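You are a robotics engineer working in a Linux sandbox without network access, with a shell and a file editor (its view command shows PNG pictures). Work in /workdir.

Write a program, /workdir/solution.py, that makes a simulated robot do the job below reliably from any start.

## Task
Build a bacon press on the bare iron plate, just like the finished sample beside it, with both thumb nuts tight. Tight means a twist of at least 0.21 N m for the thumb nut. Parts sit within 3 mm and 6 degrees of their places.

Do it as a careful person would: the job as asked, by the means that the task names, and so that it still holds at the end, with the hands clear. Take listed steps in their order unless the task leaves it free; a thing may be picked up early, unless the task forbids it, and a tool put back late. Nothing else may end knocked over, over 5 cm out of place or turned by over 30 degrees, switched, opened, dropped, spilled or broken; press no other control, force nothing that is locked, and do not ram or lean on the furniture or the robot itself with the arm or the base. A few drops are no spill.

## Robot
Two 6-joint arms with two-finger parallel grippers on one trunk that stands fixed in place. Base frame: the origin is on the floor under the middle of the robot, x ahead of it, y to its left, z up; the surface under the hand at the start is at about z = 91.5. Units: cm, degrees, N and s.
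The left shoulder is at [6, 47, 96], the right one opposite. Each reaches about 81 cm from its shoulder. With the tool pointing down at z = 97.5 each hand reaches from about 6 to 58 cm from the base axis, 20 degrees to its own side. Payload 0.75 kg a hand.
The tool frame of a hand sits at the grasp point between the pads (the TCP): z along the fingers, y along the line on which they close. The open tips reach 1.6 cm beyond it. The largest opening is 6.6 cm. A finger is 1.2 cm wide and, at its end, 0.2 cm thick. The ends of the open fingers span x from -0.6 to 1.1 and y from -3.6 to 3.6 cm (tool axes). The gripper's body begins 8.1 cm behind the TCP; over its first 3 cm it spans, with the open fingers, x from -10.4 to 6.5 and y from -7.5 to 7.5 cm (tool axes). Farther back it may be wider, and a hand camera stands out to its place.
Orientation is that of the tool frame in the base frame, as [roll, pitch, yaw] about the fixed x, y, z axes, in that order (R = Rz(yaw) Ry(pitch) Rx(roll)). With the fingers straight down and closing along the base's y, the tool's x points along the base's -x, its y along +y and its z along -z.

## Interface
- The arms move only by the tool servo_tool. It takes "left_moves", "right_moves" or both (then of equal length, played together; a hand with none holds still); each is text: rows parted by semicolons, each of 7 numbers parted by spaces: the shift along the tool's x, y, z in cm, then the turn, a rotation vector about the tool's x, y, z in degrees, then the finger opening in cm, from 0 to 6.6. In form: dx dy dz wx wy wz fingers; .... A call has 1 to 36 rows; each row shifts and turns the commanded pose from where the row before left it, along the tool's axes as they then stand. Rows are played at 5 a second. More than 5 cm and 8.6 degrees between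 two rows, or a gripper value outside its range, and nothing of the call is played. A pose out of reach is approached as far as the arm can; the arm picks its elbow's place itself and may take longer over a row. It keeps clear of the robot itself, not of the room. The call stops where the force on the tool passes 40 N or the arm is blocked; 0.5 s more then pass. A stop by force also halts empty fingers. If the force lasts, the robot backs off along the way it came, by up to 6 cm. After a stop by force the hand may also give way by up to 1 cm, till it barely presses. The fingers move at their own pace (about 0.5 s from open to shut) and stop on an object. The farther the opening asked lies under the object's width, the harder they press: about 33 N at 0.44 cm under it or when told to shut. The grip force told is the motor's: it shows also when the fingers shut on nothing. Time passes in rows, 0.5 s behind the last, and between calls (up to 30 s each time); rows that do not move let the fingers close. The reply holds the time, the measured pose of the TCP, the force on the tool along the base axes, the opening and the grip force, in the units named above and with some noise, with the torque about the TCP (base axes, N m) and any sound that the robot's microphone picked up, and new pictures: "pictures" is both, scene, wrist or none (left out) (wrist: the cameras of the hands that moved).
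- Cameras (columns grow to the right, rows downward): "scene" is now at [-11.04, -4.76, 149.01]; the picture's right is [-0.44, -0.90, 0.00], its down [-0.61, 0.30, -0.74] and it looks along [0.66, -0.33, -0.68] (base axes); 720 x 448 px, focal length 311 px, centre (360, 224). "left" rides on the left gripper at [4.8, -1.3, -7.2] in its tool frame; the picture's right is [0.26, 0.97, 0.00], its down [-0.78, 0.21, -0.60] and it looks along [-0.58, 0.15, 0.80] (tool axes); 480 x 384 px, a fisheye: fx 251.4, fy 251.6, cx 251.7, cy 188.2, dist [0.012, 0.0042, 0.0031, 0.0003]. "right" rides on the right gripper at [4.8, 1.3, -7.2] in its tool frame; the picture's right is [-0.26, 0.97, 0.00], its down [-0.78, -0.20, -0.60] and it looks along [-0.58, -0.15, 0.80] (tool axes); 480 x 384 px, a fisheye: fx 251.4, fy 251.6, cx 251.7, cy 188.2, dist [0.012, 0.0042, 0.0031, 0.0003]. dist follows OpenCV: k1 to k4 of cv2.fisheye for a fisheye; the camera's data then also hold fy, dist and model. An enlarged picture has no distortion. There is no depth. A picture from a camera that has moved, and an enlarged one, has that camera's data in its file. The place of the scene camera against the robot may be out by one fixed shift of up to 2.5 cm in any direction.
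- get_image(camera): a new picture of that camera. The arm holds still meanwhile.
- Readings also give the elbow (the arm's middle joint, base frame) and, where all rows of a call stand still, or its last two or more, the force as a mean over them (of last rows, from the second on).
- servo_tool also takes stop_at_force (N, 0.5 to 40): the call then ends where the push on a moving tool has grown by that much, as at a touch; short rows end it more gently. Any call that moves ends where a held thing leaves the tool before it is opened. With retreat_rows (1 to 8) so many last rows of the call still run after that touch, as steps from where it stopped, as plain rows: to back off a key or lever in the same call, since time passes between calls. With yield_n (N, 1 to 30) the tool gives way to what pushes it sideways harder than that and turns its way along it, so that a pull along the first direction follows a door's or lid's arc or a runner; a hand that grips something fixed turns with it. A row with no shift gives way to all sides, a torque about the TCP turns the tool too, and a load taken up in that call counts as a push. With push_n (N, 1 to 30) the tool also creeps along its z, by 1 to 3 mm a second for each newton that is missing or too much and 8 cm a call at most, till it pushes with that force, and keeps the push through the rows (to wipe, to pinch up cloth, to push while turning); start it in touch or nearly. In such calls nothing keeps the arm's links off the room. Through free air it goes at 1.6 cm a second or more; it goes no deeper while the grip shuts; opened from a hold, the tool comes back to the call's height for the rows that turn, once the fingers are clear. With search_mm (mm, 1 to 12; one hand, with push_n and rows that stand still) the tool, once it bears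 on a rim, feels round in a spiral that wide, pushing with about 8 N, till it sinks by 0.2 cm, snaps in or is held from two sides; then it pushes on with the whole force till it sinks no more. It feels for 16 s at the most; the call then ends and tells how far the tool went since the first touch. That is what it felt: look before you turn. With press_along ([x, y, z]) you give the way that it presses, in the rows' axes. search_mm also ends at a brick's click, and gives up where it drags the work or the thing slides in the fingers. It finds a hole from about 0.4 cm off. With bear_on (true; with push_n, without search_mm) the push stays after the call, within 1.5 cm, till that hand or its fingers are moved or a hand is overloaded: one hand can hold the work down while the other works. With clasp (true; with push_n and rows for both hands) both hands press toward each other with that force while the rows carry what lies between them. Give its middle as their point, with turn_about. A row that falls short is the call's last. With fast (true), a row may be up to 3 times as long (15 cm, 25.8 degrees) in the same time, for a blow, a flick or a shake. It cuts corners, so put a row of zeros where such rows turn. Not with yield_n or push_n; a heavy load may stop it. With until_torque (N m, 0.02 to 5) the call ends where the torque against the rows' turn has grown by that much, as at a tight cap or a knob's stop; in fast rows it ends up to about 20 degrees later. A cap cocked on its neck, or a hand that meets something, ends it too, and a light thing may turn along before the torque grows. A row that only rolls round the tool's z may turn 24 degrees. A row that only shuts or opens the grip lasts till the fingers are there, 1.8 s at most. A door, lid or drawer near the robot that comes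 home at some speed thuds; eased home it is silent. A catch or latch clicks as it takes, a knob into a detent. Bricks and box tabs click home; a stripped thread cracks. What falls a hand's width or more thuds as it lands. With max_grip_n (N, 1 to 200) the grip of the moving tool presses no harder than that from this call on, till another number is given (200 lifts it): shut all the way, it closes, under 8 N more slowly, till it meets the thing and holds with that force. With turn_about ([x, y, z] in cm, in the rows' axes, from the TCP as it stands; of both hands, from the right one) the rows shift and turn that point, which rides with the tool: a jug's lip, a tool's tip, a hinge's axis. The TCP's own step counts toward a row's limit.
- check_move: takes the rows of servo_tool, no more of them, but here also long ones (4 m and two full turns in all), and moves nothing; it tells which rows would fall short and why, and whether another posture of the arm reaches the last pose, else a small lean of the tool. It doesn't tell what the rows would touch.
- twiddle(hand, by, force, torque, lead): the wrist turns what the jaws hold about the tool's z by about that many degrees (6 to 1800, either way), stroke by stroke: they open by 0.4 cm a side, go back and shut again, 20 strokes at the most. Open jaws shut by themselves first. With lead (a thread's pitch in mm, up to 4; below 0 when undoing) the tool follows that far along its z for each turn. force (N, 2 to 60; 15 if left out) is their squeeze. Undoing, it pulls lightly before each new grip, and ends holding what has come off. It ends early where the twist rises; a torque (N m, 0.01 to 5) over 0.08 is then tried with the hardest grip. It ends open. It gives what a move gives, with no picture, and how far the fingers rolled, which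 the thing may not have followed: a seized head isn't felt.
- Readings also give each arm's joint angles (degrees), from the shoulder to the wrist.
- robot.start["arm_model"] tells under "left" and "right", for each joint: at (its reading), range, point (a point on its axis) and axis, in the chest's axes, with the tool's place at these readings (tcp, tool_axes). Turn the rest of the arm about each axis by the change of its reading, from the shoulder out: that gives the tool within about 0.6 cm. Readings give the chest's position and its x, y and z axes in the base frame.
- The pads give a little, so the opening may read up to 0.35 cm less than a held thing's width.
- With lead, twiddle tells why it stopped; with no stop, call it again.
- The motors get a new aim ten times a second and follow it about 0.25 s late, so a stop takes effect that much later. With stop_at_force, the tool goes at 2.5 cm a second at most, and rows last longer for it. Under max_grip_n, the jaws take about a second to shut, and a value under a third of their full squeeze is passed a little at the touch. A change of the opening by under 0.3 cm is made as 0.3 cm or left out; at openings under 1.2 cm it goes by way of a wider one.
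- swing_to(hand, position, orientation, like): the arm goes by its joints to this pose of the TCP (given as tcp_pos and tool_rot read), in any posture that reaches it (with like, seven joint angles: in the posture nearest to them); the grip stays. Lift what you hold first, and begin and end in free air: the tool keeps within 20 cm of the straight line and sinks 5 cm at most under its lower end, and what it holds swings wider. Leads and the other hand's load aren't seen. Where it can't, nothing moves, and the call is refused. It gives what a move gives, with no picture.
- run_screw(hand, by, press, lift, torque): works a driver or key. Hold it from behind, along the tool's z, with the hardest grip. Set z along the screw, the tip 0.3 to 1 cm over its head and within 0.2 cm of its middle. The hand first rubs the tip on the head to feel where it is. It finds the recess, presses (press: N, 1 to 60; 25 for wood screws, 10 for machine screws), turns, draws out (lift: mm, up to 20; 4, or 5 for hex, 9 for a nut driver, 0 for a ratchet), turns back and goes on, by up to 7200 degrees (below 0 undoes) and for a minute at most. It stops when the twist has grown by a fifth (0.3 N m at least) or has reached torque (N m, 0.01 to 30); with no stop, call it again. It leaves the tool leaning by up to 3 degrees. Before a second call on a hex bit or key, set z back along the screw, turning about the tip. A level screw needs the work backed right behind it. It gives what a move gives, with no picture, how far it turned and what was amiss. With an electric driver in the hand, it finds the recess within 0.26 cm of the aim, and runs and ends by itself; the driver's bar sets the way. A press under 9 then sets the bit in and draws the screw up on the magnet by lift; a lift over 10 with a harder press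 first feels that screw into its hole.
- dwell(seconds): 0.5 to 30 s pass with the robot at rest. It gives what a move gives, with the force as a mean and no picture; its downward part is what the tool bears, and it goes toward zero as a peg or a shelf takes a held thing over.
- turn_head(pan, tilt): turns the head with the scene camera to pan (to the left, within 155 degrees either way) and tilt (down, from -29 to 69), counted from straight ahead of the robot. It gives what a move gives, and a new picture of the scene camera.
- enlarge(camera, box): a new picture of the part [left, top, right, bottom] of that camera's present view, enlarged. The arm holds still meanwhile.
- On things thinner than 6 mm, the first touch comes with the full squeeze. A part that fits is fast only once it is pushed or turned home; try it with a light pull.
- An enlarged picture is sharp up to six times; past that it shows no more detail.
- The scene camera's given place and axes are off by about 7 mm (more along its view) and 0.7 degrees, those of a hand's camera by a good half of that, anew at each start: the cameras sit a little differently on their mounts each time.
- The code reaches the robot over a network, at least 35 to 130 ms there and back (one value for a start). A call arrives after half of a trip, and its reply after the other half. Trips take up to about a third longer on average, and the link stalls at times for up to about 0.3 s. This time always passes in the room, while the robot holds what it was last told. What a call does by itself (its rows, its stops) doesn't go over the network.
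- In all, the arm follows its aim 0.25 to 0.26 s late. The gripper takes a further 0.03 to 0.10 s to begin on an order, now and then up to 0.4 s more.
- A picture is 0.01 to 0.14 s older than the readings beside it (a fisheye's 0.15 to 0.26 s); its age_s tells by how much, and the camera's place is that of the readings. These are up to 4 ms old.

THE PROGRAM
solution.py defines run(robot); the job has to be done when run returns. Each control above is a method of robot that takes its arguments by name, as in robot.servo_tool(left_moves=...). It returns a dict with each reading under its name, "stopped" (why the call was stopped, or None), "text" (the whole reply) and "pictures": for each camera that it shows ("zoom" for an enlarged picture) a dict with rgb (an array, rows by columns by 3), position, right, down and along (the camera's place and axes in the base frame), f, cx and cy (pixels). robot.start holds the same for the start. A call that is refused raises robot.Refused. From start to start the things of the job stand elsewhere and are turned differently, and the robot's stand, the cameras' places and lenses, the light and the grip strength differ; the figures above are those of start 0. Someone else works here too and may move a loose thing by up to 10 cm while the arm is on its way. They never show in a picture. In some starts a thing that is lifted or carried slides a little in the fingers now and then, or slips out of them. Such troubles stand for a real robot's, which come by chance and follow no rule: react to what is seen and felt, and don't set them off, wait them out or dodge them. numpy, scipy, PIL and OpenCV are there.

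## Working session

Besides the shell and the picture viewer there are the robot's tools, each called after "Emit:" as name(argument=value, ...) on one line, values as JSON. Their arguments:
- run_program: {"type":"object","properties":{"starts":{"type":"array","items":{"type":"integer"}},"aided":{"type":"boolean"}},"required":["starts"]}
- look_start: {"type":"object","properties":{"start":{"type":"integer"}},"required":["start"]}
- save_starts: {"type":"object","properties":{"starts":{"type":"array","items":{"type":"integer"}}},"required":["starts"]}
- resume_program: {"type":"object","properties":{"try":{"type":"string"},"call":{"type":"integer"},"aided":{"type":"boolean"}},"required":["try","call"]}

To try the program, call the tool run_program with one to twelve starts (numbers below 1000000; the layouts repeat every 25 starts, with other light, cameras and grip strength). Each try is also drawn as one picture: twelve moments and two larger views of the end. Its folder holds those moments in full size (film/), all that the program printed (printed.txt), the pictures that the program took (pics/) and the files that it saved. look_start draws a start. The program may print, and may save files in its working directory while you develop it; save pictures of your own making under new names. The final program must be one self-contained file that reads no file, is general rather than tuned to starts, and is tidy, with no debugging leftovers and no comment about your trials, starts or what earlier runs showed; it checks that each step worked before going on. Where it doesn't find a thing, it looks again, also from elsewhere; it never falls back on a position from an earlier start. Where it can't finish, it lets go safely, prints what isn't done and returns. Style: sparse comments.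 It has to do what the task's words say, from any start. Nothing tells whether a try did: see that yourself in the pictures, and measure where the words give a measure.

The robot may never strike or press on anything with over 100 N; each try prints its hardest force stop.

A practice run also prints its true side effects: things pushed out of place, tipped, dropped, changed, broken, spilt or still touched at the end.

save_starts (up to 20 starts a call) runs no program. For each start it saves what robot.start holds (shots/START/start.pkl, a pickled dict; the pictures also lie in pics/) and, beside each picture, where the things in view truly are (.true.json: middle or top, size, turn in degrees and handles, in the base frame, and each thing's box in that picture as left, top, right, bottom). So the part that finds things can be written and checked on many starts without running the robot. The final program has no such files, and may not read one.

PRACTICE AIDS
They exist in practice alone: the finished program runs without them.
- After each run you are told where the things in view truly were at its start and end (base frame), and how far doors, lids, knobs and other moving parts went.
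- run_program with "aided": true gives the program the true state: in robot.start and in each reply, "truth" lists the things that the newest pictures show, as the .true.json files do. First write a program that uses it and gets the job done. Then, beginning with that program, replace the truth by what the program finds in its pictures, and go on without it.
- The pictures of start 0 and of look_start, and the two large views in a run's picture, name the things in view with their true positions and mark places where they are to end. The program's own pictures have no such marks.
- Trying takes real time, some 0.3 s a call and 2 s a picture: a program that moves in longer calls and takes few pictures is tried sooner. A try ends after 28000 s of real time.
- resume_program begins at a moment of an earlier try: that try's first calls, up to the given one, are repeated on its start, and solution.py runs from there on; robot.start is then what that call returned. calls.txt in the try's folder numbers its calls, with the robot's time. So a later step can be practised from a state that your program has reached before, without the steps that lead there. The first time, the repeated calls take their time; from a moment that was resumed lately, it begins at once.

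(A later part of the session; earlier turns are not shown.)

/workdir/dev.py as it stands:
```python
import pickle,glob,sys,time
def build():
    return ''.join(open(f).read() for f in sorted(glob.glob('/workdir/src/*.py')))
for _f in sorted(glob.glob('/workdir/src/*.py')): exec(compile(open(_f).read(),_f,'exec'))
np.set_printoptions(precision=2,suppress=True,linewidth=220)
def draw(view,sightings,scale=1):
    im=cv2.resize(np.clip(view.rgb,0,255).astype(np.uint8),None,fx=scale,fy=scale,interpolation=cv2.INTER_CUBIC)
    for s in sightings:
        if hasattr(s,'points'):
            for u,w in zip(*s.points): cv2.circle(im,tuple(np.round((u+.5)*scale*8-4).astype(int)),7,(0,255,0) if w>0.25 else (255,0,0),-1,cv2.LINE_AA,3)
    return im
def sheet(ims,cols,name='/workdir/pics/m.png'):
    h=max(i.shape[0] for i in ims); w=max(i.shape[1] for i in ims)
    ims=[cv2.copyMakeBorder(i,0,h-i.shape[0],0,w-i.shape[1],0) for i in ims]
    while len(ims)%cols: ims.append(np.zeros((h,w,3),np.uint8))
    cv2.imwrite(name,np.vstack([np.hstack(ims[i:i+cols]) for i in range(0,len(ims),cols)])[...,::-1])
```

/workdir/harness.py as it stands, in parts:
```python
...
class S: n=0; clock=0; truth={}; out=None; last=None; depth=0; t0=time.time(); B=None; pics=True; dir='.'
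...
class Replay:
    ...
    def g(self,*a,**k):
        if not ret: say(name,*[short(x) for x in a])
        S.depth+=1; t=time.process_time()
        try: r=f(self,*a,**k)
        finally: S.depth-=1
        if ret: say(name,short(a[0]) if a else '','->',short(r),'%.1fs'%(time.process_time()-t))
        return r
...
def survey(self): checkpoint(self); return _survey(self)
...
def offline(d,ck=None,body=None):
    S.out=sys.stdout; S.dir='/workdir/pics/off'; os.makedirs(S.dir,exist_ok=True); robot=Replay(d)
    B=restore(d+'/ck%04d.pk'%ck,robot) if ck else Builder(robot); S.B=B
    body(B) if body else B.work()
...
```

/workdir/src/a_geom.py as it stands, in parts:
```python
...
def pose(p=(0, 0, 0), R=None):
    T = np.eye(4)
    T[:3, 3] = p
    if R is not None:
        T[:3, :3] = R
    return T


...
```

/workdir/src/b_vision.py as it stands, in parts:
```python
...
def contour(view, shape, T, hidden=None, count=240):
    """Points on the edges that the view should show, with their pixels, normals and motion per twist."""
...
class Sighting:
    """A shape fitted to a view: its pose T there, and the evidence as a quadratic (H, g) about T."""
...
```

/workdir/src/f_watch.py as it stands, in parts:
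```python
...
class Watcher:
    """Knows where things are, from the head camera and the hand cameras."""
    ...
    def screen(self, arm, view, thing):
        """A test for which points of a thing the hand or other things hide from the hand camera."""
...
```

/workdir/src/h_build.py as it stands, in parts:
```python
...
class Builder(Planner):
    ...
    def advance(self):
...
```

```bash
cd /workdir; cat > t12.py <<'E'
from harness import *
import harness
got=[]
f=Watcher.sight
def sight(self,arm,view,thing,*a,**k):
    hid=self.screen(arm,view,thing); r=f(self,arm,view,thing,*a,**k)
    if r and not thing.shape.round and np.linalg.norm(S.sighting.T[:3,3])<16 and thing.kind!='plate':
        U,N,J,_=contour(view,thing.shape,S.sighting.T,hid)
        m=np.zeros(view.rgb.shape[:2],np.uint8)
        for u in U: cv2.circle(m,(int(u[0]),int(u[1])),7,1,-1)
        got.append((arm.side,view,thing.shape,S.sighting.T,m==0))
    return r
Watcher.sight=sight
S.pics=False
d=sys.argv[1]
out=sys.stdout
for ck in sys.argv[2:]:
    sys.stdout=open('/dev/null','w')
    try: offline(d,int(ck),lambda B:(B.survey(),B.advance()))
    except BaseException as e: pass
    sys.stdout=out
for side in ('right','left'):
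    G=[g for g in got if g[0]==side][:8]
    if not G: continue
    def total(s,dx,dy):
        t=0
        for _,view,shape,T,m in G:
            f0,c0=view.f,view.centre; view.f=f0*s; view.centre=c0+[dx,dy]; view.maps={}
            T0=pose((T[:3,3]*[1,1,s]),T[:3,:3])
            x=Sighting(view,shape,T0,np.diag(np.array([.05,.05,.05,.5*DEG,.5*DEG,.5*DEG])**2)*9,lambda X,p:m[p]); t+=x.score; view.f,view.centre=f0,c0
        return round(t/len(G),3)
    print(d,side,len(G),'f',[total(s,0,0) for s in (.94,.96,.98,1,1.02,1.04,1.06)],'cx',[total(1,x,0) for x in (-8,-4,4,8)],'cy',[total(1,0,x) for x in (-8,-4,4,8)])
E
python3 t12.py runs/016_start16 16 173 331 354 & python3 t12.py runs/016_start9 77 161 278 299; wait; python3 t12.py runs/016_start17 76 176 297 317 &  python3 t12.py runs/016_start7 59 203 307 330; wait
```

```text
runs/016_start9 right 8 f [0.754, 0.757, 0.758, 0.757, 0.75, 0.742, 0.731] cx [0.747, 0.753, 0.753, 0.712] cy [0.748, 0.753, 0.757, 0.734]
runs/016_start9 left 5 f [0.762, 0.777, 0.777, 0.773, 0.759, 0.736, 0.716] cx [0.767, 0.77, 0.77, 0.769] cy [0.768, 0.77, 0.773, 0.774]
runs/016_start16 right 8 f [0.798, 0.805, 0.81, 0.811, 0.808, 0.804, 0.796] cx [0.796, 0.807, 0.81, 0.804] cy [0.807, 0.81, 0.81, 0.807]
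runs/016_start16 left 5 f [0.781, 0.8, 0.797, 0.794, 0.776, 0.748, 0.727] cx [0.785, 0.789, 0.793, 0.793] cy [0.789, 0.791, 0.794, 0.792]
runs/016_start7 right 8 f [0.797, 0.802, 0.805, 0.803, 0.797, 0.788, 0.779] cx [0.795, 0.801, 0.8, 0.791] cy [0.796, 0.8, 0.804, 0.772]
runs/016_start7 left 5 f [0.752, 0.765, 0.771, 0.761, 0.752, 0.741, 0.709] cx [0.756, 0.764, 0.765, 0.762] cy [0.76, 0.762, 0.74, 0.745]
runs/016_start17 right 8 f [0.759, 0.764, 0.766, 0.764, 0.761, 0.755, 0.747] cx [0.756, 0.761, 0.763, 0.757] cy [0.738, 0.763, 0.761, 0.726]
runs/016_start17 left 5 f [0.763, 0.786, 0.797, 0.802, 0.786, 0.765, 0.746] cx [0.755, 0.796, 0.799, 0.792] cy [0.794, 0.799, 0.798, 0.797]
```

```bash
cd /workdir; wc -l src/*.py; cat src/a_geom.py src/b_vision.py
```

```text
  204 src/a_geom.py
  163 src/b_vision.py
   73 src/c_belief.py
  211 src/d_arm.py
  120 src/e_survey.py
  166 src/f_watch.py
  195 src/g_plan.py
  287 src/h_build.py
 1419 total
"""Builds the bacon press with a self-calibrating two-arm robot. Units: cm and radians."""
from collections import namedtuple
from functools import partial

import cv2
import numpy as np
from scipy.spatial.transform import Rotation

DEG = np.pi / 180
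TABLE = 91.5
UP = np.array([0.0, 0.0, 1.0])


class Setback(Exception):
    """A step went wrong and may be tried again."""


class Hopeless(Exception):
    """The job cannot be finished."""


# ---------------------------------------------------------------- geometry

def rot(v):
    return cv2.Rodrigues(np.asarray(v, float))[0]


def unrot(R):
    w = np.array([R[2, 1] - R[1, 2], R[0, 2] - R[2, 0], R[1, 0] - R[0, 1]]) / 2
    s, c = np.linalg.norm(w), (np.trace(R) - 1) / 2
    if c < -0.9:
        return Rotation.from_matrix(R).as_rotvec()
    return w if s < 1e-9 else w * np.arctan2(s, c) / s


def pose(p=(0, 0, 0), R=None):
    T = np.eye(4)
    T[:3, 3] = p
    if R is not None:
        T[:3, :3] = R
    return T


def inv(T):
    return pose(-T[:3, :3].T @ T[:3, 3], T[:3, :3].T)


def step(twist):
    return pose(twist[:3], rot(twist[3:]))


def between(A, B):
    """The twist, in A's axes, that leads from pose A to pose B."""
    D = inv(A) @ B
    return np.r_[D[:3, 3], unrot(D[:3, :3])]


def apply(T, X):
    return np.asarray(X) @ T[:3, :3].T + T[:3, 3]


def flat(xy, yaw=0.0, z=TABLE):
    return pose((xy[0], xy[1], z), rot(UP * yaw))


def shifted(T, d):
    return pose(T[:3, 3] + d, T[:3, :3])


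def yaw_of(T):
    return np.arctan2(T[1, 0], T[0, 0])


def heading(v):
    return np.arctan2(v[1], v[0])


def unit(a):
    return np.array([np.cos(a), np.sin(a)])


def wrap(a, period=2 * np.pi):
    return (a + period / 2) % period - period / 2


def facing(yaw, lean=0.0, tilt=0.0):
    """Tool axes: fingers down, the hand camera looking along yaw, fingers leaning that way and tilted to its left."""
    return rot(UP * yaw) @ rot([tilt, 0, 0]) @ rot([0, -lean, 0]) @ np.diag([-1.0, 1.0, -1.0])


# ---------------------------------------------------------------- shapes

STUD_X, STUD_TOP, SLAB = 4.75, 10.9, 1.2
FINGER_TIP = 1.6


def outline(length, width, r, z, x=0.0):
    """A closed rectangle with rounded corners at height z."""
    points = [[x + sx * (length / 2 - r) + r * np.cos(a), sy * (width / 2 - r) + r * np.sin(a), z]
              for k, (sx, sy) in enumerate(((1, 1), (-1, 1), (-1, -1), (1, -1)))
              for a in np.linspace(k, k + 1, 7 if r else 1) * np.pi / 2]
    return np.array(points + points[:1])


def ring(r, z, x=0.0):
    a = np.linspace(0, 2 * np.pi, 33)
    return np.c_[x + r * np.cos(a), r * np.sin(a), np.full(len(a), z)]


class Block:
    """An upright box with rounded corners, for clearances and for what hides the view."""

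    def __init__(self, length, width, r, height, x=0.0):
        self.core, self.r, self.height, self.x = np.array([length, width]) / 2 - r, r, height, x
        self.solid = np.vstack([outline(length, width, r, z, x) for z in (0, height)])

    def distance(self, X):
        side = np.linalg.norm(np.maximum(np.abs(X[..., :2] - [self.x, 0]) - self.core, 0), axis=-1) - self.r
        above = X[..., 2] - self.height
        return np.hypot(np.maximum(side, 0), np.maximum(above, 0)) + np.minimum(np.maximum(side, above), 0)


class Shape:
    """Convex solids that give silhouettes, and lines drawn on the upper side."""

    def __init__(self, size, solids, lines=(), corner=0.0):
        self.length, self.width, self.height = size
        self.solids, self.lines = [np.vstack(s) for s in solids], list(lines)
        self.round, self.stack = self.length == self.width, []
        self.blocks = [Block(self.length, self.width, self.width / 2 if self.round else corner, self.height)]
        half = np.array([self.length, self.width]) / 2
        spread = np.vstack([ring(half[0], 0)[:32:4]] if self.round else
                           [np.linspace([-half[0], y, 0], [half[0], y, 0], 11) for y in (-half[1], 0, half[1])])
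        self.foot = np.vstack([spread, np.zeros(3)])


def bar(width, height, edge=0.0):
    holes = [ring(0.39, height, x) for x in (-STUD_X, STUD_X)]
    if not edge:
        top = outline(13.5, width, 0, height)
        return Shape((13.5, width, height), [[outline(13.5, width, 0, 0), top]], holes + [top])
    layers = []
    for a in np.linspace(0, np.pi / 2, 5):
        cut, drop = edge * (1 - np.cos(a)), edge * (1 - np.sin(a))
        layers += [outline(13.5 - 2 * cut, width - 2 * cut, edge - cut + 0.01, z) for z in (drop, height - drop)]
    return Shape((13.5, width, height), [layers], holes)


def sleeve(r, height):
    layers = [ring(r - 0.05, 0), ring(r, 0.05), ring(r, height - 0.05), ring(r - 0.05, height)]
    return Shape((2 * r, 2 * r, height), [layers], [ring(0.48, height), ring(0.35, height - 0.12), layers[-1]])


def plate(stack=SLAB):
    """The iron plate, with parts stacked on it up to the given height."""
    slab = [outline(17, 9.5, 1.2, 0), outline(17, 9.5, 1.2, SLAB - 0.1), outline(16.8, 9.3, 1.1, SLAB)]
    studs = [[ring(0.3, stack, x), ring(0.3, STUD_TOP - 0.15, x), ring(0.2, STUD_TOP, x)]
             for x in (-STUD_X, STUD_X) if stack < STUD_TOP - 0.5]
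    shape = Shape((17, 9.5, SLAB), [slab] + studs, corner=1.2)
    shape.blocks += [Block(0.6, 0.6, 0.3, STUD_TOP, x) for x in (-STUD_X, STUD_X)]
    shape.stack = [Block(13.5, width, 0, min(stack, top)) for width, top in ((5.2, 2.4), (3.6, 6.1), (2.8, 12))
                   if stack > SLAB]
    shape.blocks += shape.stack
    return shape


SHAPES = {
    'plate': plate(), 'sample': plate(11.2),
    'weight': bar(5.2, 1.2), 'shield': bar(3.6, 1.0), 'grip': bar(2.8, 2.0, 0.5),
    'spacer': sleeve(0.95, 3.4), 'ferrule': sleeve(1.05, 1.6),
    'nut': Shape((2.8, 2.8, 1.5), [[ring(1.35, 0.5), ring(1.35, 1.42), ring(1.3, 1.5)]],
                 [ring(0.34, 1.5), ring(1.3, 1.5)]),
    'tip': Shape((0.6, 0.6, 1.0), [[ring(0.3, 0), ring(0.3, 0.85), ring(0.2, 1.0)]], [ring(0.2, 1.0)]),
}


def finger(sign, opening, z):
    """Corners of a finger's section at depth z of the tool frame: outer and inner front, inner and outer back."""
    up = FINGER_TIP - z
    front, back = 0.9 + 0.19 * up, -0.13 - 0.36 * up
    inner, outer = sign * (opening / 2 + 0.098 * up), sign * (opening / 2 + 0.1 + 0.45 * up)
    return np.array([[front, outer, z], [front, inner, z], [back, inner, z], [back, outer, z]])


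def finger_solid(sign, opening):
    knuckle = [[x, sign * (opening / 2 + 3.5), -5.5] for x in (-2, 3.2)]
    return np.vstack([finger(sign, opening, FINGER_TIP), finger(sign, opening, -5.5), knuckle])


def finger_edges(opening):
    lines = [np.vstack([finger(s, opening, -3)[0], finger(s, opening, FINGER_TIP)[:3], finger(s, opening, -3)[2]])
             for s in (-1, 1)]
    return Shape((opening, 1, 0), [], lines)


def lattice(low, high, gap):
    axes = [np.linspace(a, b, int(np.ceil((b - a) / gap)) + 1) for a, b in zip(low, high)]
    return np.stack(np.meshgrid(*axes, indexing='ij'), -1).reshape(-1, len(axes))


GRIPPER_BODY = np.vstack([lattice((-10.4, -7.5, -8.1), (6.5, 7.5, -8.1), 1.3),
                          lattice((-10.4, -7.5, -11), (6.5, 7.5, -11), 2.5),
                          lattice((4.0, -2, -6.8), (5.8, 2, -6.8), 1.3),
                          lattice((-5, -4, -21), (5, 4, -14), 4)])


# ---------------------------------------------------------------- pictures

def camera_pose(picture):
    axes = Rotation.from_matrix(np.c_[picture['right'], picture['down'], picture['along']])
    return pose(picture['position'], axes.as_matrix())


class View:
    """A picture, with its lens and the edges in it."""

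    def __init__(self, picture):
        self.rgb = picture['rgb']
        self.f, self.centre = picture['f'], np.array([picture['cx'], picture['cy']]) - 0.5
        self.dist = picture.get('dist')
        self.size = np.array(self.rgb.shape[1::-1])
        self.tone = cv2.GaussianBlur(16 * np.sqrt(self.rgb.astype(np.float32) + 8), (0, 0), 0.7)
        self.maps = {}

    def pixels(self, X):
        if self.dist is None:
            return self.centre + self.f * X[..., :2] / np.maximum(X[..., 2:], 0.3)
        r = np.linalg.norm(X[..., :2], axis=-1, keepdims=True) + 1e-9
        a = np.arctan2(r, X[..., 2:])
        return self.centre + self.f * X[..., :2] / r * a * np.polyval(np.r_[self.dist[::-1], 1], a * a)

    def rays(self, U):
        return np.c_[(np.atleast_2d(U) - self.centre) / self.f, np.ones(len(np.atleast_2d(U)))]

    def inside(self, U, margin=3):
        return np.all((U > margin) & (U < self.size - 1 - margin), axis=-1)

    def sample(self, image, U):
        U = U.astype(np.float32)
        return cv2.remap(image, U[..., 0], U[..., 1], cv2.INTER_LINEAR, borderMode=cv2.BORDER_REPLICATE)

    def edge_maps(self, spread):
        """Edge strength in 8 directions, widened to the given number of pixels."""
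        if spread not in self.maps:
            gx, gy = (cv2.Sobel(self.tone, -1, *d, scale=1 / 8) for d in ((1, 0), (0, 1)))
            g = np.sqrt((gx ** 2 + gy ** 2).mean(2))
            sharp = np.maximum(g - 0.7 * cv2.GaussianBlur(g, (0, 0), 3), 0)
            angle = np.arctan2(2 * (gx * gy).sum(2), (gx ** 2 - gy ** 2).sum(2)) / 2
            maps = [sharp / (sharp + 1.5) * np.cos(angle - k * np.pi / 8) ** 8 for k in range(8)]
            maps = [cv2.dilate(m.astype(np.float32), np.ones((spread, spread))) for m in maps]
            self.maps[spread] = np.array([cv2.GaussianBlur(m, (0, 0), 0.3 * spread + 0.3) for m in maps])
        return self.maps[spread]

    def cover(self, solids, grow=3):
        """Mask of what convex solids (in camera axes) hide."""
        mask = np.zeros(self.rgb.shape[:2], np.uint8)
        for X in solids:
            X = X[X[:, 2] > 0.3]
            if len(X) > 2:
                hull = cv2.convexHull(np.clip(self.pixels(X), -2e4, 2e4).astype(np.int32))
                cv2.fillConvexPoly(mask, hull, 1)
        return cv2.dilate(mask, np.ones((2 * grow + 1,) * 2)) > 0


def silhouette(solid, T):
    X = apply(T, solid)
    d = X.mean(0) / np.linalg.norm(X.mean(0))
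    a = np.cross(d, [0, 1, 0])
    plane = np.c_[X @ a, X @ np.cross(d, a)] / np.maximum(X @ d, 0.1)[:, None]
    order = cv2.convexHull((plane * 1000).astype(np.float32), returnPoints=False).ravel()
    return solid[np.r_[order, order[0]]]


def contour(view, shape, T, hidden=None, count=240):
    """Points on the edges that the view should show, with their pixels, normals and motion per twist."""
    lines = [silhouette(s, T) for s in shape.solids]
    if inv(T)[2, 3] > shape.height or not shape.solids:
        lines += shape.lines
    A, B = np.vstack([c[:-1] for c in lines]), np.vstack([c[1:] for c in lines])
    ends = [np.clip(view.pixels(apply(T, X)), -view.size, 2 * view.size) for X in (A, B)]
    run = np.r_[0, np.cumsum(np.linalg.norm(ends[1] - ends[0], axis=1) + 1e-9)]
    gap = max(2.0, run[-1] / count)
    at = np.arange(gap / 2, run[-1], gap)
    i = np.searchsorted(run, at) - 1
    along = B[i] - A[i]
    X = A[i] + along * ((at - run[i]) / (run[i + 1] - run[i]))[:, None]
    U = view.pixels(apply(T, X))
    t = view.pixels(apply(T, X + 0.01 * along)) - U
    N = np.c_[t[:, 1], -t[:, 0]] / (np.linalg.norm(t, axis=1, keepdims=True) + 1e-12)
    ok = view.inside(U) & (apply(T, X)[:, 2] > 1)
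    if hidden is not None:
        ok[ok] = ~hidden(apply(T, X[ok]), tuple(U[ok, ::-1].T.astype(int)))
    X, U, N = X[ok], U[ok], N[ok]
    J = np.stack([view.pixels(apply(T @ step(e), X)) - U for e in 1e-4 * np.eye(6)], -1) / 1e-4
    return U, N, J, ok.mean() if len(ok) else 0.0


def root(cov):
    value, vector = np.linalg.eigh(cov)
    return vector * np.sqrt(np.maximum(value, 0))


def rough_match(view, U, N, J, L):
    """Grid search along the three most uncertain ways in which the contour can move."""
    _, size, ways = np.linalg.svd(np.einsum('ni,nij->nj', N, J) @ L / np.sqrt(len(U) / 2), full_matrices=False)
    size, ways = size[:3], ways[:3]
    if size[0] < 1.2:
        return np.zeros(6), 2.0
    spread = 3
    while np.prod(2 * np.ceil(3 * size / spread) + 1) > 15000:
        spread += 2
    axes = [np.arange(-int(3 * s / spread + 0.5), int(3 * s / spread + 0.5) + 1) * spread / max(s, 1e-6) for s in size]
    Z = np.stack(np.meshgrid(*axes), -1).reshape(-1, 3)
    Z = Z[(Z ** 2).sum(1) < 11]
    some = slice(None, None, max(1, len(U) // 110))
    V = U[some] + np.einsum('nij,kj->kni', J[some] @ L @ ways.T, Z)
    V = np.clip(V + 0.5, 0, view.size - 1).astype(int)
    bins = np.round(np.arctan2(N[some, 1], N[some, 0]) / (np.pi / 8)).astype(int) % 8
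    score = view.edge_maps(spread)[bins, V[..., 1], V[..., 0]].mean(1) - 0.004 * (Z ** 2).sum(1)
    return L @ ways.T @ Z[score.argmax()], float(spread)


def edge_peaks(view, U, N, reach):
    """Offsets and strengths of the edges that cross each normal."""
    offsets = np.arange(-reach - 1, reach + 1.1, 0.5)
    line = U[:, None] + offsets[:, None] * N[:, None]
    side = np.c_[-N[:, 1], N[:, 0]][:, None]
    left, middle, right = (view.sample(view.tone, line + k * side) for k in (-1.0, 0.0, 1.0))
    tone = (left + middle + right) / 3
    g = np.sqrt(((tone[:, 2:] - tone[:, :-2]) ** 2).mean(2))
    across = np.sqrt(((right - left)[:, 2:-2] ** 2).mean(2)) / 2
    a, b, c = g[:, :-2], g[:, 1:-1], g[:, 2:]
    peak = (b > a) & (b >= c) & (across < 0.6 * b + 0.3)
    place = offsets[2:-2] + 0.25 * (a - c) / np.minimum(a - 2 * b + c, -1e-6)
    b = np.maximum(b - 0.8, 0)
    return np.where(peak, place, 0), np.where(peak, b / (b + 3), 0)


class Sighting:
    """A shape fitted to a view: its pose T there, and the evidence as a quadratic (H, g) about T."""

    def __init__(self, view, shape, T0, cov, hidden=None):
        self.T, self.score, self.seen = T0, 0.0, 0.0
        self.H, self.g = np.zeros((6, 6)), np.zeros(6)
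        L = root(cov)
        U, N, J, _ = contour(view, shape, T0, hidden)
        if len(U) < 20:
            return
        twist, width = rough_match(view, U, N, J, L)
        for width in (1.5 * width, max(0.6 * width, 1.5), 1.0):
            T = T0 @ step(twist)
            U, N, J, self.seen = contour(view, shape, T, hidden)
            if len(U) < 20:
                return
            place, strength = edge_peaks(view, U, N, np.ceil(2.5 * width))
            A, move, n = np.einsum('ni,nij->nj', N, J), np.zeros(6), np.arange(len(U))
            for w in width * np.array([1.0, 0.85, 0.7, 0.6]):
                fit = strength * np.exp(-0.5 * ((place - (A @ move)[:, None]) / w) ** 2)
                best = fit.argmax(1)
                weight = fit[n, best] * min(1.0, 60 / len(U)) / (0.7 * w) ** 2
                H, g = A.T @ (A * weight[:, None]), A.T @ (weight * place[n, best])
                z = np.linalg.solve(np.eye(6) + L.T @ H @ L, L.T @ (g + H @ twist))
                move = L @ z - twist
            twist = twist + move
        self.T, self.H, self.g = T0 @ step(twist), H, g - H @ move
        self.score = float((strength * np.exp(-0.5 * (place - (A @ move)[:, None]) ** 2)).max(1).mean())
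        self.points = U + N * (A @ move)[:, None], fit[n, best]
```

```bash
cd /workdir; cat src/c_belief.py src/d_arm.py
```

```text
# ---------------------------------------------------------------- estimates

def nudged(value, twist):
    return value @ step(twist) if value.ndim == 2 else value + twist


class Belief:
    """Poses and joint offsets, six numbers each, with their common covariance (a Kalman filter)."""

    def __init__(self):
        self.value, self.slot, self.P = {}, {}, np.zeros((0, 0))

    def reset(self, key, value, sigma):
        if key not in self.slot:
            self.slot[key] = len(self.P) + np.arange(6)
            self.P = np.pad(self.P, (0, 6))
        self.P[self.slot[key]] = self.P[:, self.slot[key]] = 0
        self.value[key] = value
        self.loosen(key, sigma)

    def loosen(self, key, sigma):
        self.P[self.slot[key], self.slot[key]] += np.square(sigma)

    def predict(self, model):
        T, J = model(self.value), np.zeros((6, len(self.P)))
        for key, slot in self.slot.items():
            for i, e in zip(slot, 1e-5 * np.eye(6)):
                J[:, i] = between(T, model({**self.value, key: nudged(self.value[key], e)})) / 1e-5
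        return T, J

    def update(self, model, sighting, floor):
        """Takes in a sighting of model(values), trusting it no further than the covariance floor."""
        soften = np.linalg.inv(np.eye(6) + sighting.H @ floor)
        H, g = soften @ sighting.H, soften @ sighting.g
        before, change = self.value, np.zeros(len(self.P))
        for _ in range(2):
            T, J = self.predict(model)
            gain = self.P @ J.T @ np.linalg.inv(np.eye(6) + H @ J @ self.P @ J.T)
            change = gain @ (g - H @ (between(sighting.T, T) - J @ change))
            self.value = {key: nudged(before[key], change[slot]) for key, slot in self.slot.items()}
        self.P = self.P - gain @ H @ J @ self.P
        self.P = (self.P + self.P.T) / 2


def on_top(spread, turn):
    """Doubt about a thing that stands on a level surface."""
    return np.array([spread, spread, 0, 0, 0, turn * DEG])


class Thing:
    """Something whose pose is kept in the belief, relative to what carries it (a hand, the plate or nothing)."""

    def __init__(self, belief, kind):
        self.belief, self.kind, self.shape = belief, kind, SHAPES[kind]
        self.known, self.carrier = False, None

    def put(self, T, sigma, carrier=None):
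        self.known, self.carrier = True, carrier
        self.belief.reset(self, T, sigma * np.r_[np.ones(5), not self.shape.round])

    def locate(self, values=None):
        values = values or self.belief.value
        return self.carrier.locate(values) @ values[self] if self.carrier else values[self]

    @property
    def xy(self):
        return self.locate()[:2, 3]

    def distance(self, X):
        X = apply(inv(self.locate()), X)
        return np.min([block.distance(X) for block in self.shape.blocks], axis=0)


# ---------------------------------------------------------------- arms

JOINTS = [0, 1, 3, 4, 5, 6]
STICKING = np.array([[-0.12, 0, -0.3, -0.12, -0.35, -0.15], [0.12, 0.15, 0.65, 0.12, 0.15, 0.15]]) * DEG
SAG = 0.048 * DEG  # what the shoulder needs on top of that to lift the arm, for each cm of reach
SPARED = np.array([0, 0.6, 0, 0.3, 0, 0]) * DEG  # smaller moves of these joints are left to the others
LADEN = np.array([[0, 0, -0.6, 0, 0, 0], [0, -0.15, -0.7, 0, 0, 0]]) * DEG  # more lead for carrying the weight
# Elbow angles. Near full stretch the joints' friction reads as a large force, the more so with the weight.
STRAIGHTEST, STRAIGHTEST_LADEN, EASY = 38 * DEG, 53 * DEG, 13 * DEG


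def about_y(a):
    return np.array([[np.cos(a), 0, np.sin(a)], [0, 1, 0], [-np.sin(a), 0, np.cos(a)]])


def about_z(a):
    return np.array([[np.cos(a), -np.sin(a), 0], [np.sin(a), np.cos(a), 0], [0, 0, 1]])


class Arm:
    """One arm. q is what the motors read, order is what they were told, locate() is where the tool truly is."""

    def __init__(self, robot, side, belief):
        self.robot, self.side, self.belief = robot, side, belief
        start, model = robot.start, robot.start['arm_model'][side]
        points, angles = np.array(model['point']), np.array(model['at']) * DEG
        self.shoulder = points[1] + start['chest position']
        upper = about_z(-heading(points[5] - points[1])) @ (points[3] - points[1])
        self.bend = np.arctan2(upper[0], upper[2]) - angles[1]
        self.upper, self.fore, self.hand = np.linalg.norm([upper, points[5] - points[3], model['tcp'] - points[5]], axis=1)
        self.limits = (np.array(model['range'])[JOINTS] + [5, -5]) * DEG
        self.limits[2:5] = [STRAIGHTEST, self.limits[2, 1]], [-80 * DEG, 80 * DEG], [20 * DEG, self.limits[4, 1]]
        self.read(start)
        self.order, self.opening = self.q.copy(), self.width
        self.learnt = np.zeros((2, 6))
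        self.held, self.lean, self.calibrated = None, 0.0, False
        self.home = pose(self.shoulder + [24, 0, 23], facing(0))

        self.lens = View(start['pictures'][side])
        self.mount, self.offsets, self.base = ((side, name) for name in ('mount', 'offsets', 'base'))
        self.told_mount = inv(self.forward(self.q)) @ camera_pose(start['pictures'][side])
        belief.reset(self.mount, self.told_mount, [0.4] * 3 + [0.3 * DEG] * 3)
        belief.reset(self.offsets, np.zeros(6), np.array([1, 1, 1, 2.5, 2.5, 3]) * DEG)
        belief.reset(self.base, pose(), [0.2, 0.2, 0.3] + [0.05 * DEG] * 3)

    def forward(self, q):
        turn, fore = about_z(q[0]), about_y(q[1] + q[2])
        wrist = self.shoulder + turn @ (self.upper * about_y(q[1] + self.bend)[:, 2] + self.fore * fore[:, 2])
        R = turn @ fore @ about_z(q[3]) @ about_y(q[4]) @ about_z(q[5])
        return pose(wrist + self.hand * R[:, 2], R)

    def backward(self, T):
        w = T[:3, 3] - self.hand * T[:3, 2] - self.shoulder
        d, pitch = np.linalg.norm(w), np.arctan2(np.hypot(w[0], w[1]), w[2])
        above, below = (np.arccos(np.clip((a * a + d * d - b * b) / (2 * a * d), -1, 1))
                        for a, b in ((self.upper, self.fore), (self.fore, self.upper)))
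        R = (about_z(heading(w)) @ about_y(pitch + below)).T @ T[:3, :3]
        return np.array([heading(w), pitch - above - self.bend, above + below + self.bend,
                         heading(R[:, 2]), np.arccos(np.clip(R[2, 2], -1, 1)), np.arctan2(R[2, 1], -R[2, 0])])

    def locate(self, values=None, q=None):
        values = values or self.belief.value
        return values[self.base] @ self.forward((self.q if q is None else q) + values[self.offsets])

    def camera(self, values=None):
        return self.locate(values) @ (values or self.belief.value)[self.mount]

    def joints_for(self, T):
        return wrap(self.backward(inv(self.belief.value[self.base]) @ T) - self.belief.value[self.offsets])

    def reaches(self, T, spare=0.0, laden=False):
        q, spare = self.joints_for(T), spare * DEG * np.array([0, 0, 1, 1, 1, 2])
        within = np.all((q > self.limits[:, 0] + spare) & (q < self.limits[:, 1] - spare))
        return bool(within) and not (laden and q[2] < STRAIGHTEST_LADEN)

    def radius(self, xy):
        return np.linalg.norm(np.asarray(xy)[..., :2] - self.shoulder[:2], axis=-1)

    def outward(self, xy):
        return heading(np.asarray(xy)[:2] - self.shoulder[:2])

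    @property
    def laden(self):
        return bool(self.held) and self.held.kind == 'weight'

    def raised(self, T, level, laden=False):
        """The pose lifted to a level over the table, and drawn in so that the elbow stays at ease."""
        rise, least = max(0.0, TABLE + level - T[2, 3]), STRAIGHTEST_LADEN if laden or self.laden else STRAIGHTEST
        elbow = np.clip(self.joints_for(T)[2] + 1.5 * DEG * rise, least, least + EASY)
        inward = -np.r_[unit(self.outward(T[:3, 3] - self.hand * T[:3, 2])), 0]
        T = shifted(T, UP * rise)
        while self.joints_for(T)[2] < elbow - 1e-6 and self.radius(T[:3, 3]) > 20:
            T = shifted(T, 0.25 * inward)
        return T

    def read(self, reply):
        R = Rotation.from_euler('xyz', reply[self.side + '_tool_rot'], degrees=True).as_matrix()
        self.q = self.backward(pose(reply[self.side + '_tcp_pos'], R))
        self.width = reply[self.side + '_gripper_width']
        self.twist = -float(np.dot(reply[self.side + '_ft_torque'], R[:, 2]))

    def picture(self, box=None):
        if box is None:
            picture = self.robot.get_image(camera=self.side)['pictures'][self.side]
        else:
            picture = self.robot.enlarge(camera=self.side, box=[int(v) for v in box])['pictures']['zoom']
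        self.q = self.backward(camera_pose(picture) @ inv(self.told_mount))
        return picture

    def rows_between(self, a, b):
        twist = between(self.forward(a), self.forward(b))
        rolls_only = np.allclose(a[:5], b[:5])
        if np.linalg.norm(twist[:3]) < 4.95 and np.linalg.norm(twist[3:]) < (23.9 if rolls_only else 8.5) * DEG:
            return [np.r_[twist[:3], twist[3:] / DEG, self.opening]]
        return self.rows_between(a, (a + b) / 2) + self.rows_between((a + b) / 2, b)

    def play(self, orders, **options):
        """Sends joint orders as rows. Returns why the arm stopped early, if it did."""
        rows = [row for a, b in zip([self.order] + orders, orders) for row in self.rows_between(a, b)]
        before = self.q
        for i in range(0, len(rows), 36):
            text = ';'.join(' '.join('%.4f' % v for v in row) for row in rows[i:i + 36])
            reply = self.robot.servo_tool(**{self.side + '_moves': text}, **options)
            self.read(reply)
            if reply['stopped']:
                break
        self.order = self.q if reply['stopped'] else orders[-1]
        posture = np.abs(self.q - before)[:5].max()
        self.belief.loosen(self.offsets, np.full(6, 0.1 * DEG) * np.sqrt(posture))
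        return reply['stopped']

    def band(self, q):
        """How far ahead each joint must be ordered to move down (first row) or up (second row)."""
        band = STICKING + self.learnt + LADEN * self.laden
        band[0, 1] -= SAG * (1.3 if self.laden else 1) * self.radius(self.forward(q)[:3, 3])
        return band

    def follow(self, path, learn=True, press=False):
        """Goes through joint positions, ordering each joint as far ahead as its friction needs."""
        lead, way, run = self.order - self.q, np.zeros(6, int), np.zeros(6)
        orders, last = [], self.q
        for q in path:
            moves = np.abs(q - last) > 0.03 * DEG
            turn = np.where(moves, np.sign(q - last), way).astype(int)
            run = np.where(turn == way, run, 0) + np.where(moves, np.abs(q - last), 0)
            way, last = turn, np.where(moves, q, last)
            lead = np.where(way == 0, lead, self.band(q)[(way + 1) // 2, range(6)])
            if press:
                lead[1] = max(lead[1], self.band(q)[:, 1].mean())
            orders.append(q + lead)
        stopped = self.play(orders + orders[-1:])
        if stopped:
            raise Setback('the %s arm stopped (%s)' % (self.side, stopped))
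        if learn:
            miss = np.clip(path[-1] - self.q, -1.5 * DEG, 1.5 * DEG) * (way != 0)
            self.learnt += 0.5 * miss * np.where(np.array([way < 0, way > 0]), 1, 0.7 * (run > 1.5 * DEG))
            middle, spread = self.learnt.mean(0), np.diff(self.learnt, axis=0) / 2
            self.learnt = middle + np.array([[-1], [1]]) * np.clip(spread, *np.outer([-0.1, 0.3], [1, 3, 2, 1, 1, 1]) * DEG)

    def pace(self, a, b, stride):
        """Joint positions on the way from a to b, about a stride of the tool apart."""
        poses = [self.forward(a + (b - a) * t) for t in np.linspace(0, 1, 7)]
        steps = np.array([between(A, B) for A, B in zip(poses, poses[1:])])
        count = 6 * max(np.linalg.norm(steps[:, :3], axis=1).max() / stride,
                        np.linalg.norm(steps[:, 3:], axis=1).max() / (7.5 * DEG))
        return list(np.linspace(a, b, int(np.ceil(count)) + 1)[1:])

    def slide(self, T, stride=1.5, **options):
        """Moves the tool in a straight line."""
        A = self.locate()
        twist = between(A, T)
        count = int(max(1, np.ceil(np.linalg.norm(twist[:3]) / stride), np.ceil(np.linalg.norm(twist[3:]) / (6 * DEG))))
        poses = [A @ step(twist * t) for t in np.linspace(0, 1, count + 1)[1:]]
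        if not all(self.reaches(P, -4) for P in poses):
            raise Setback('a move is out of the %s arm\'s reach' % self.side)
        self.follow([self.joints_for(P) for P in poses], **options)

    def inch(self, T, point):
        """A short, exact move. Returns by how much the given point of the tool misses its place."""
        q = self.joints_for(T)
        spared = np.abs(q - self.q) < SPARED
        at = pose(point)
        J = np.stack([between(T @ at, self.locate(q=q + e) @ at) for e in 1e-4 * np.eye(6)], 1) / 1e-4
        J = J / np.array([0.02, 0.02, 0.04, 0.5 * DEG, 0.5 * DEG, 0.15 * DEG])[:, None]
        q[~spared] += np.linalg.lstsq(J[:, ~spared], J[:, spared] @ (q - self.q)[spared], rcond=None)[0]
        q[spared] = self.q[spared]
        self.follow(self.pace(self.q, q, 0.4) or [q])
        return apply(self.locate(), point) - apply(T, point)

    def settle(self, T, point, across, along=0.25):
        for _ in range(4):
            miss = self.inch(T, point)
            if np.hypot(*miss[:2]) < across and abs(miss[2]) < along:
                break
        return miss

    def roll(self, angle, stride, **options):
        """Turns the last joint alone. Returns why it stopped early, if it did."""
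        count = int(np.ceil(abs(angle - self.order[5]) / stride))
        return self.play([np.r_[self.order[:5], a] for a in np.linspace(self.order[5], angle, count + 1)[1:]], **options)

    def relax(self):
        """Takes the strain off the joints, so that the arm stays put when it lets go."""
        order = self.q + self.band(self.q).mean(0)
        self.play([order, order])

    def grip(self, opening):
        self.opening = opening
        self.play([self.order])
```

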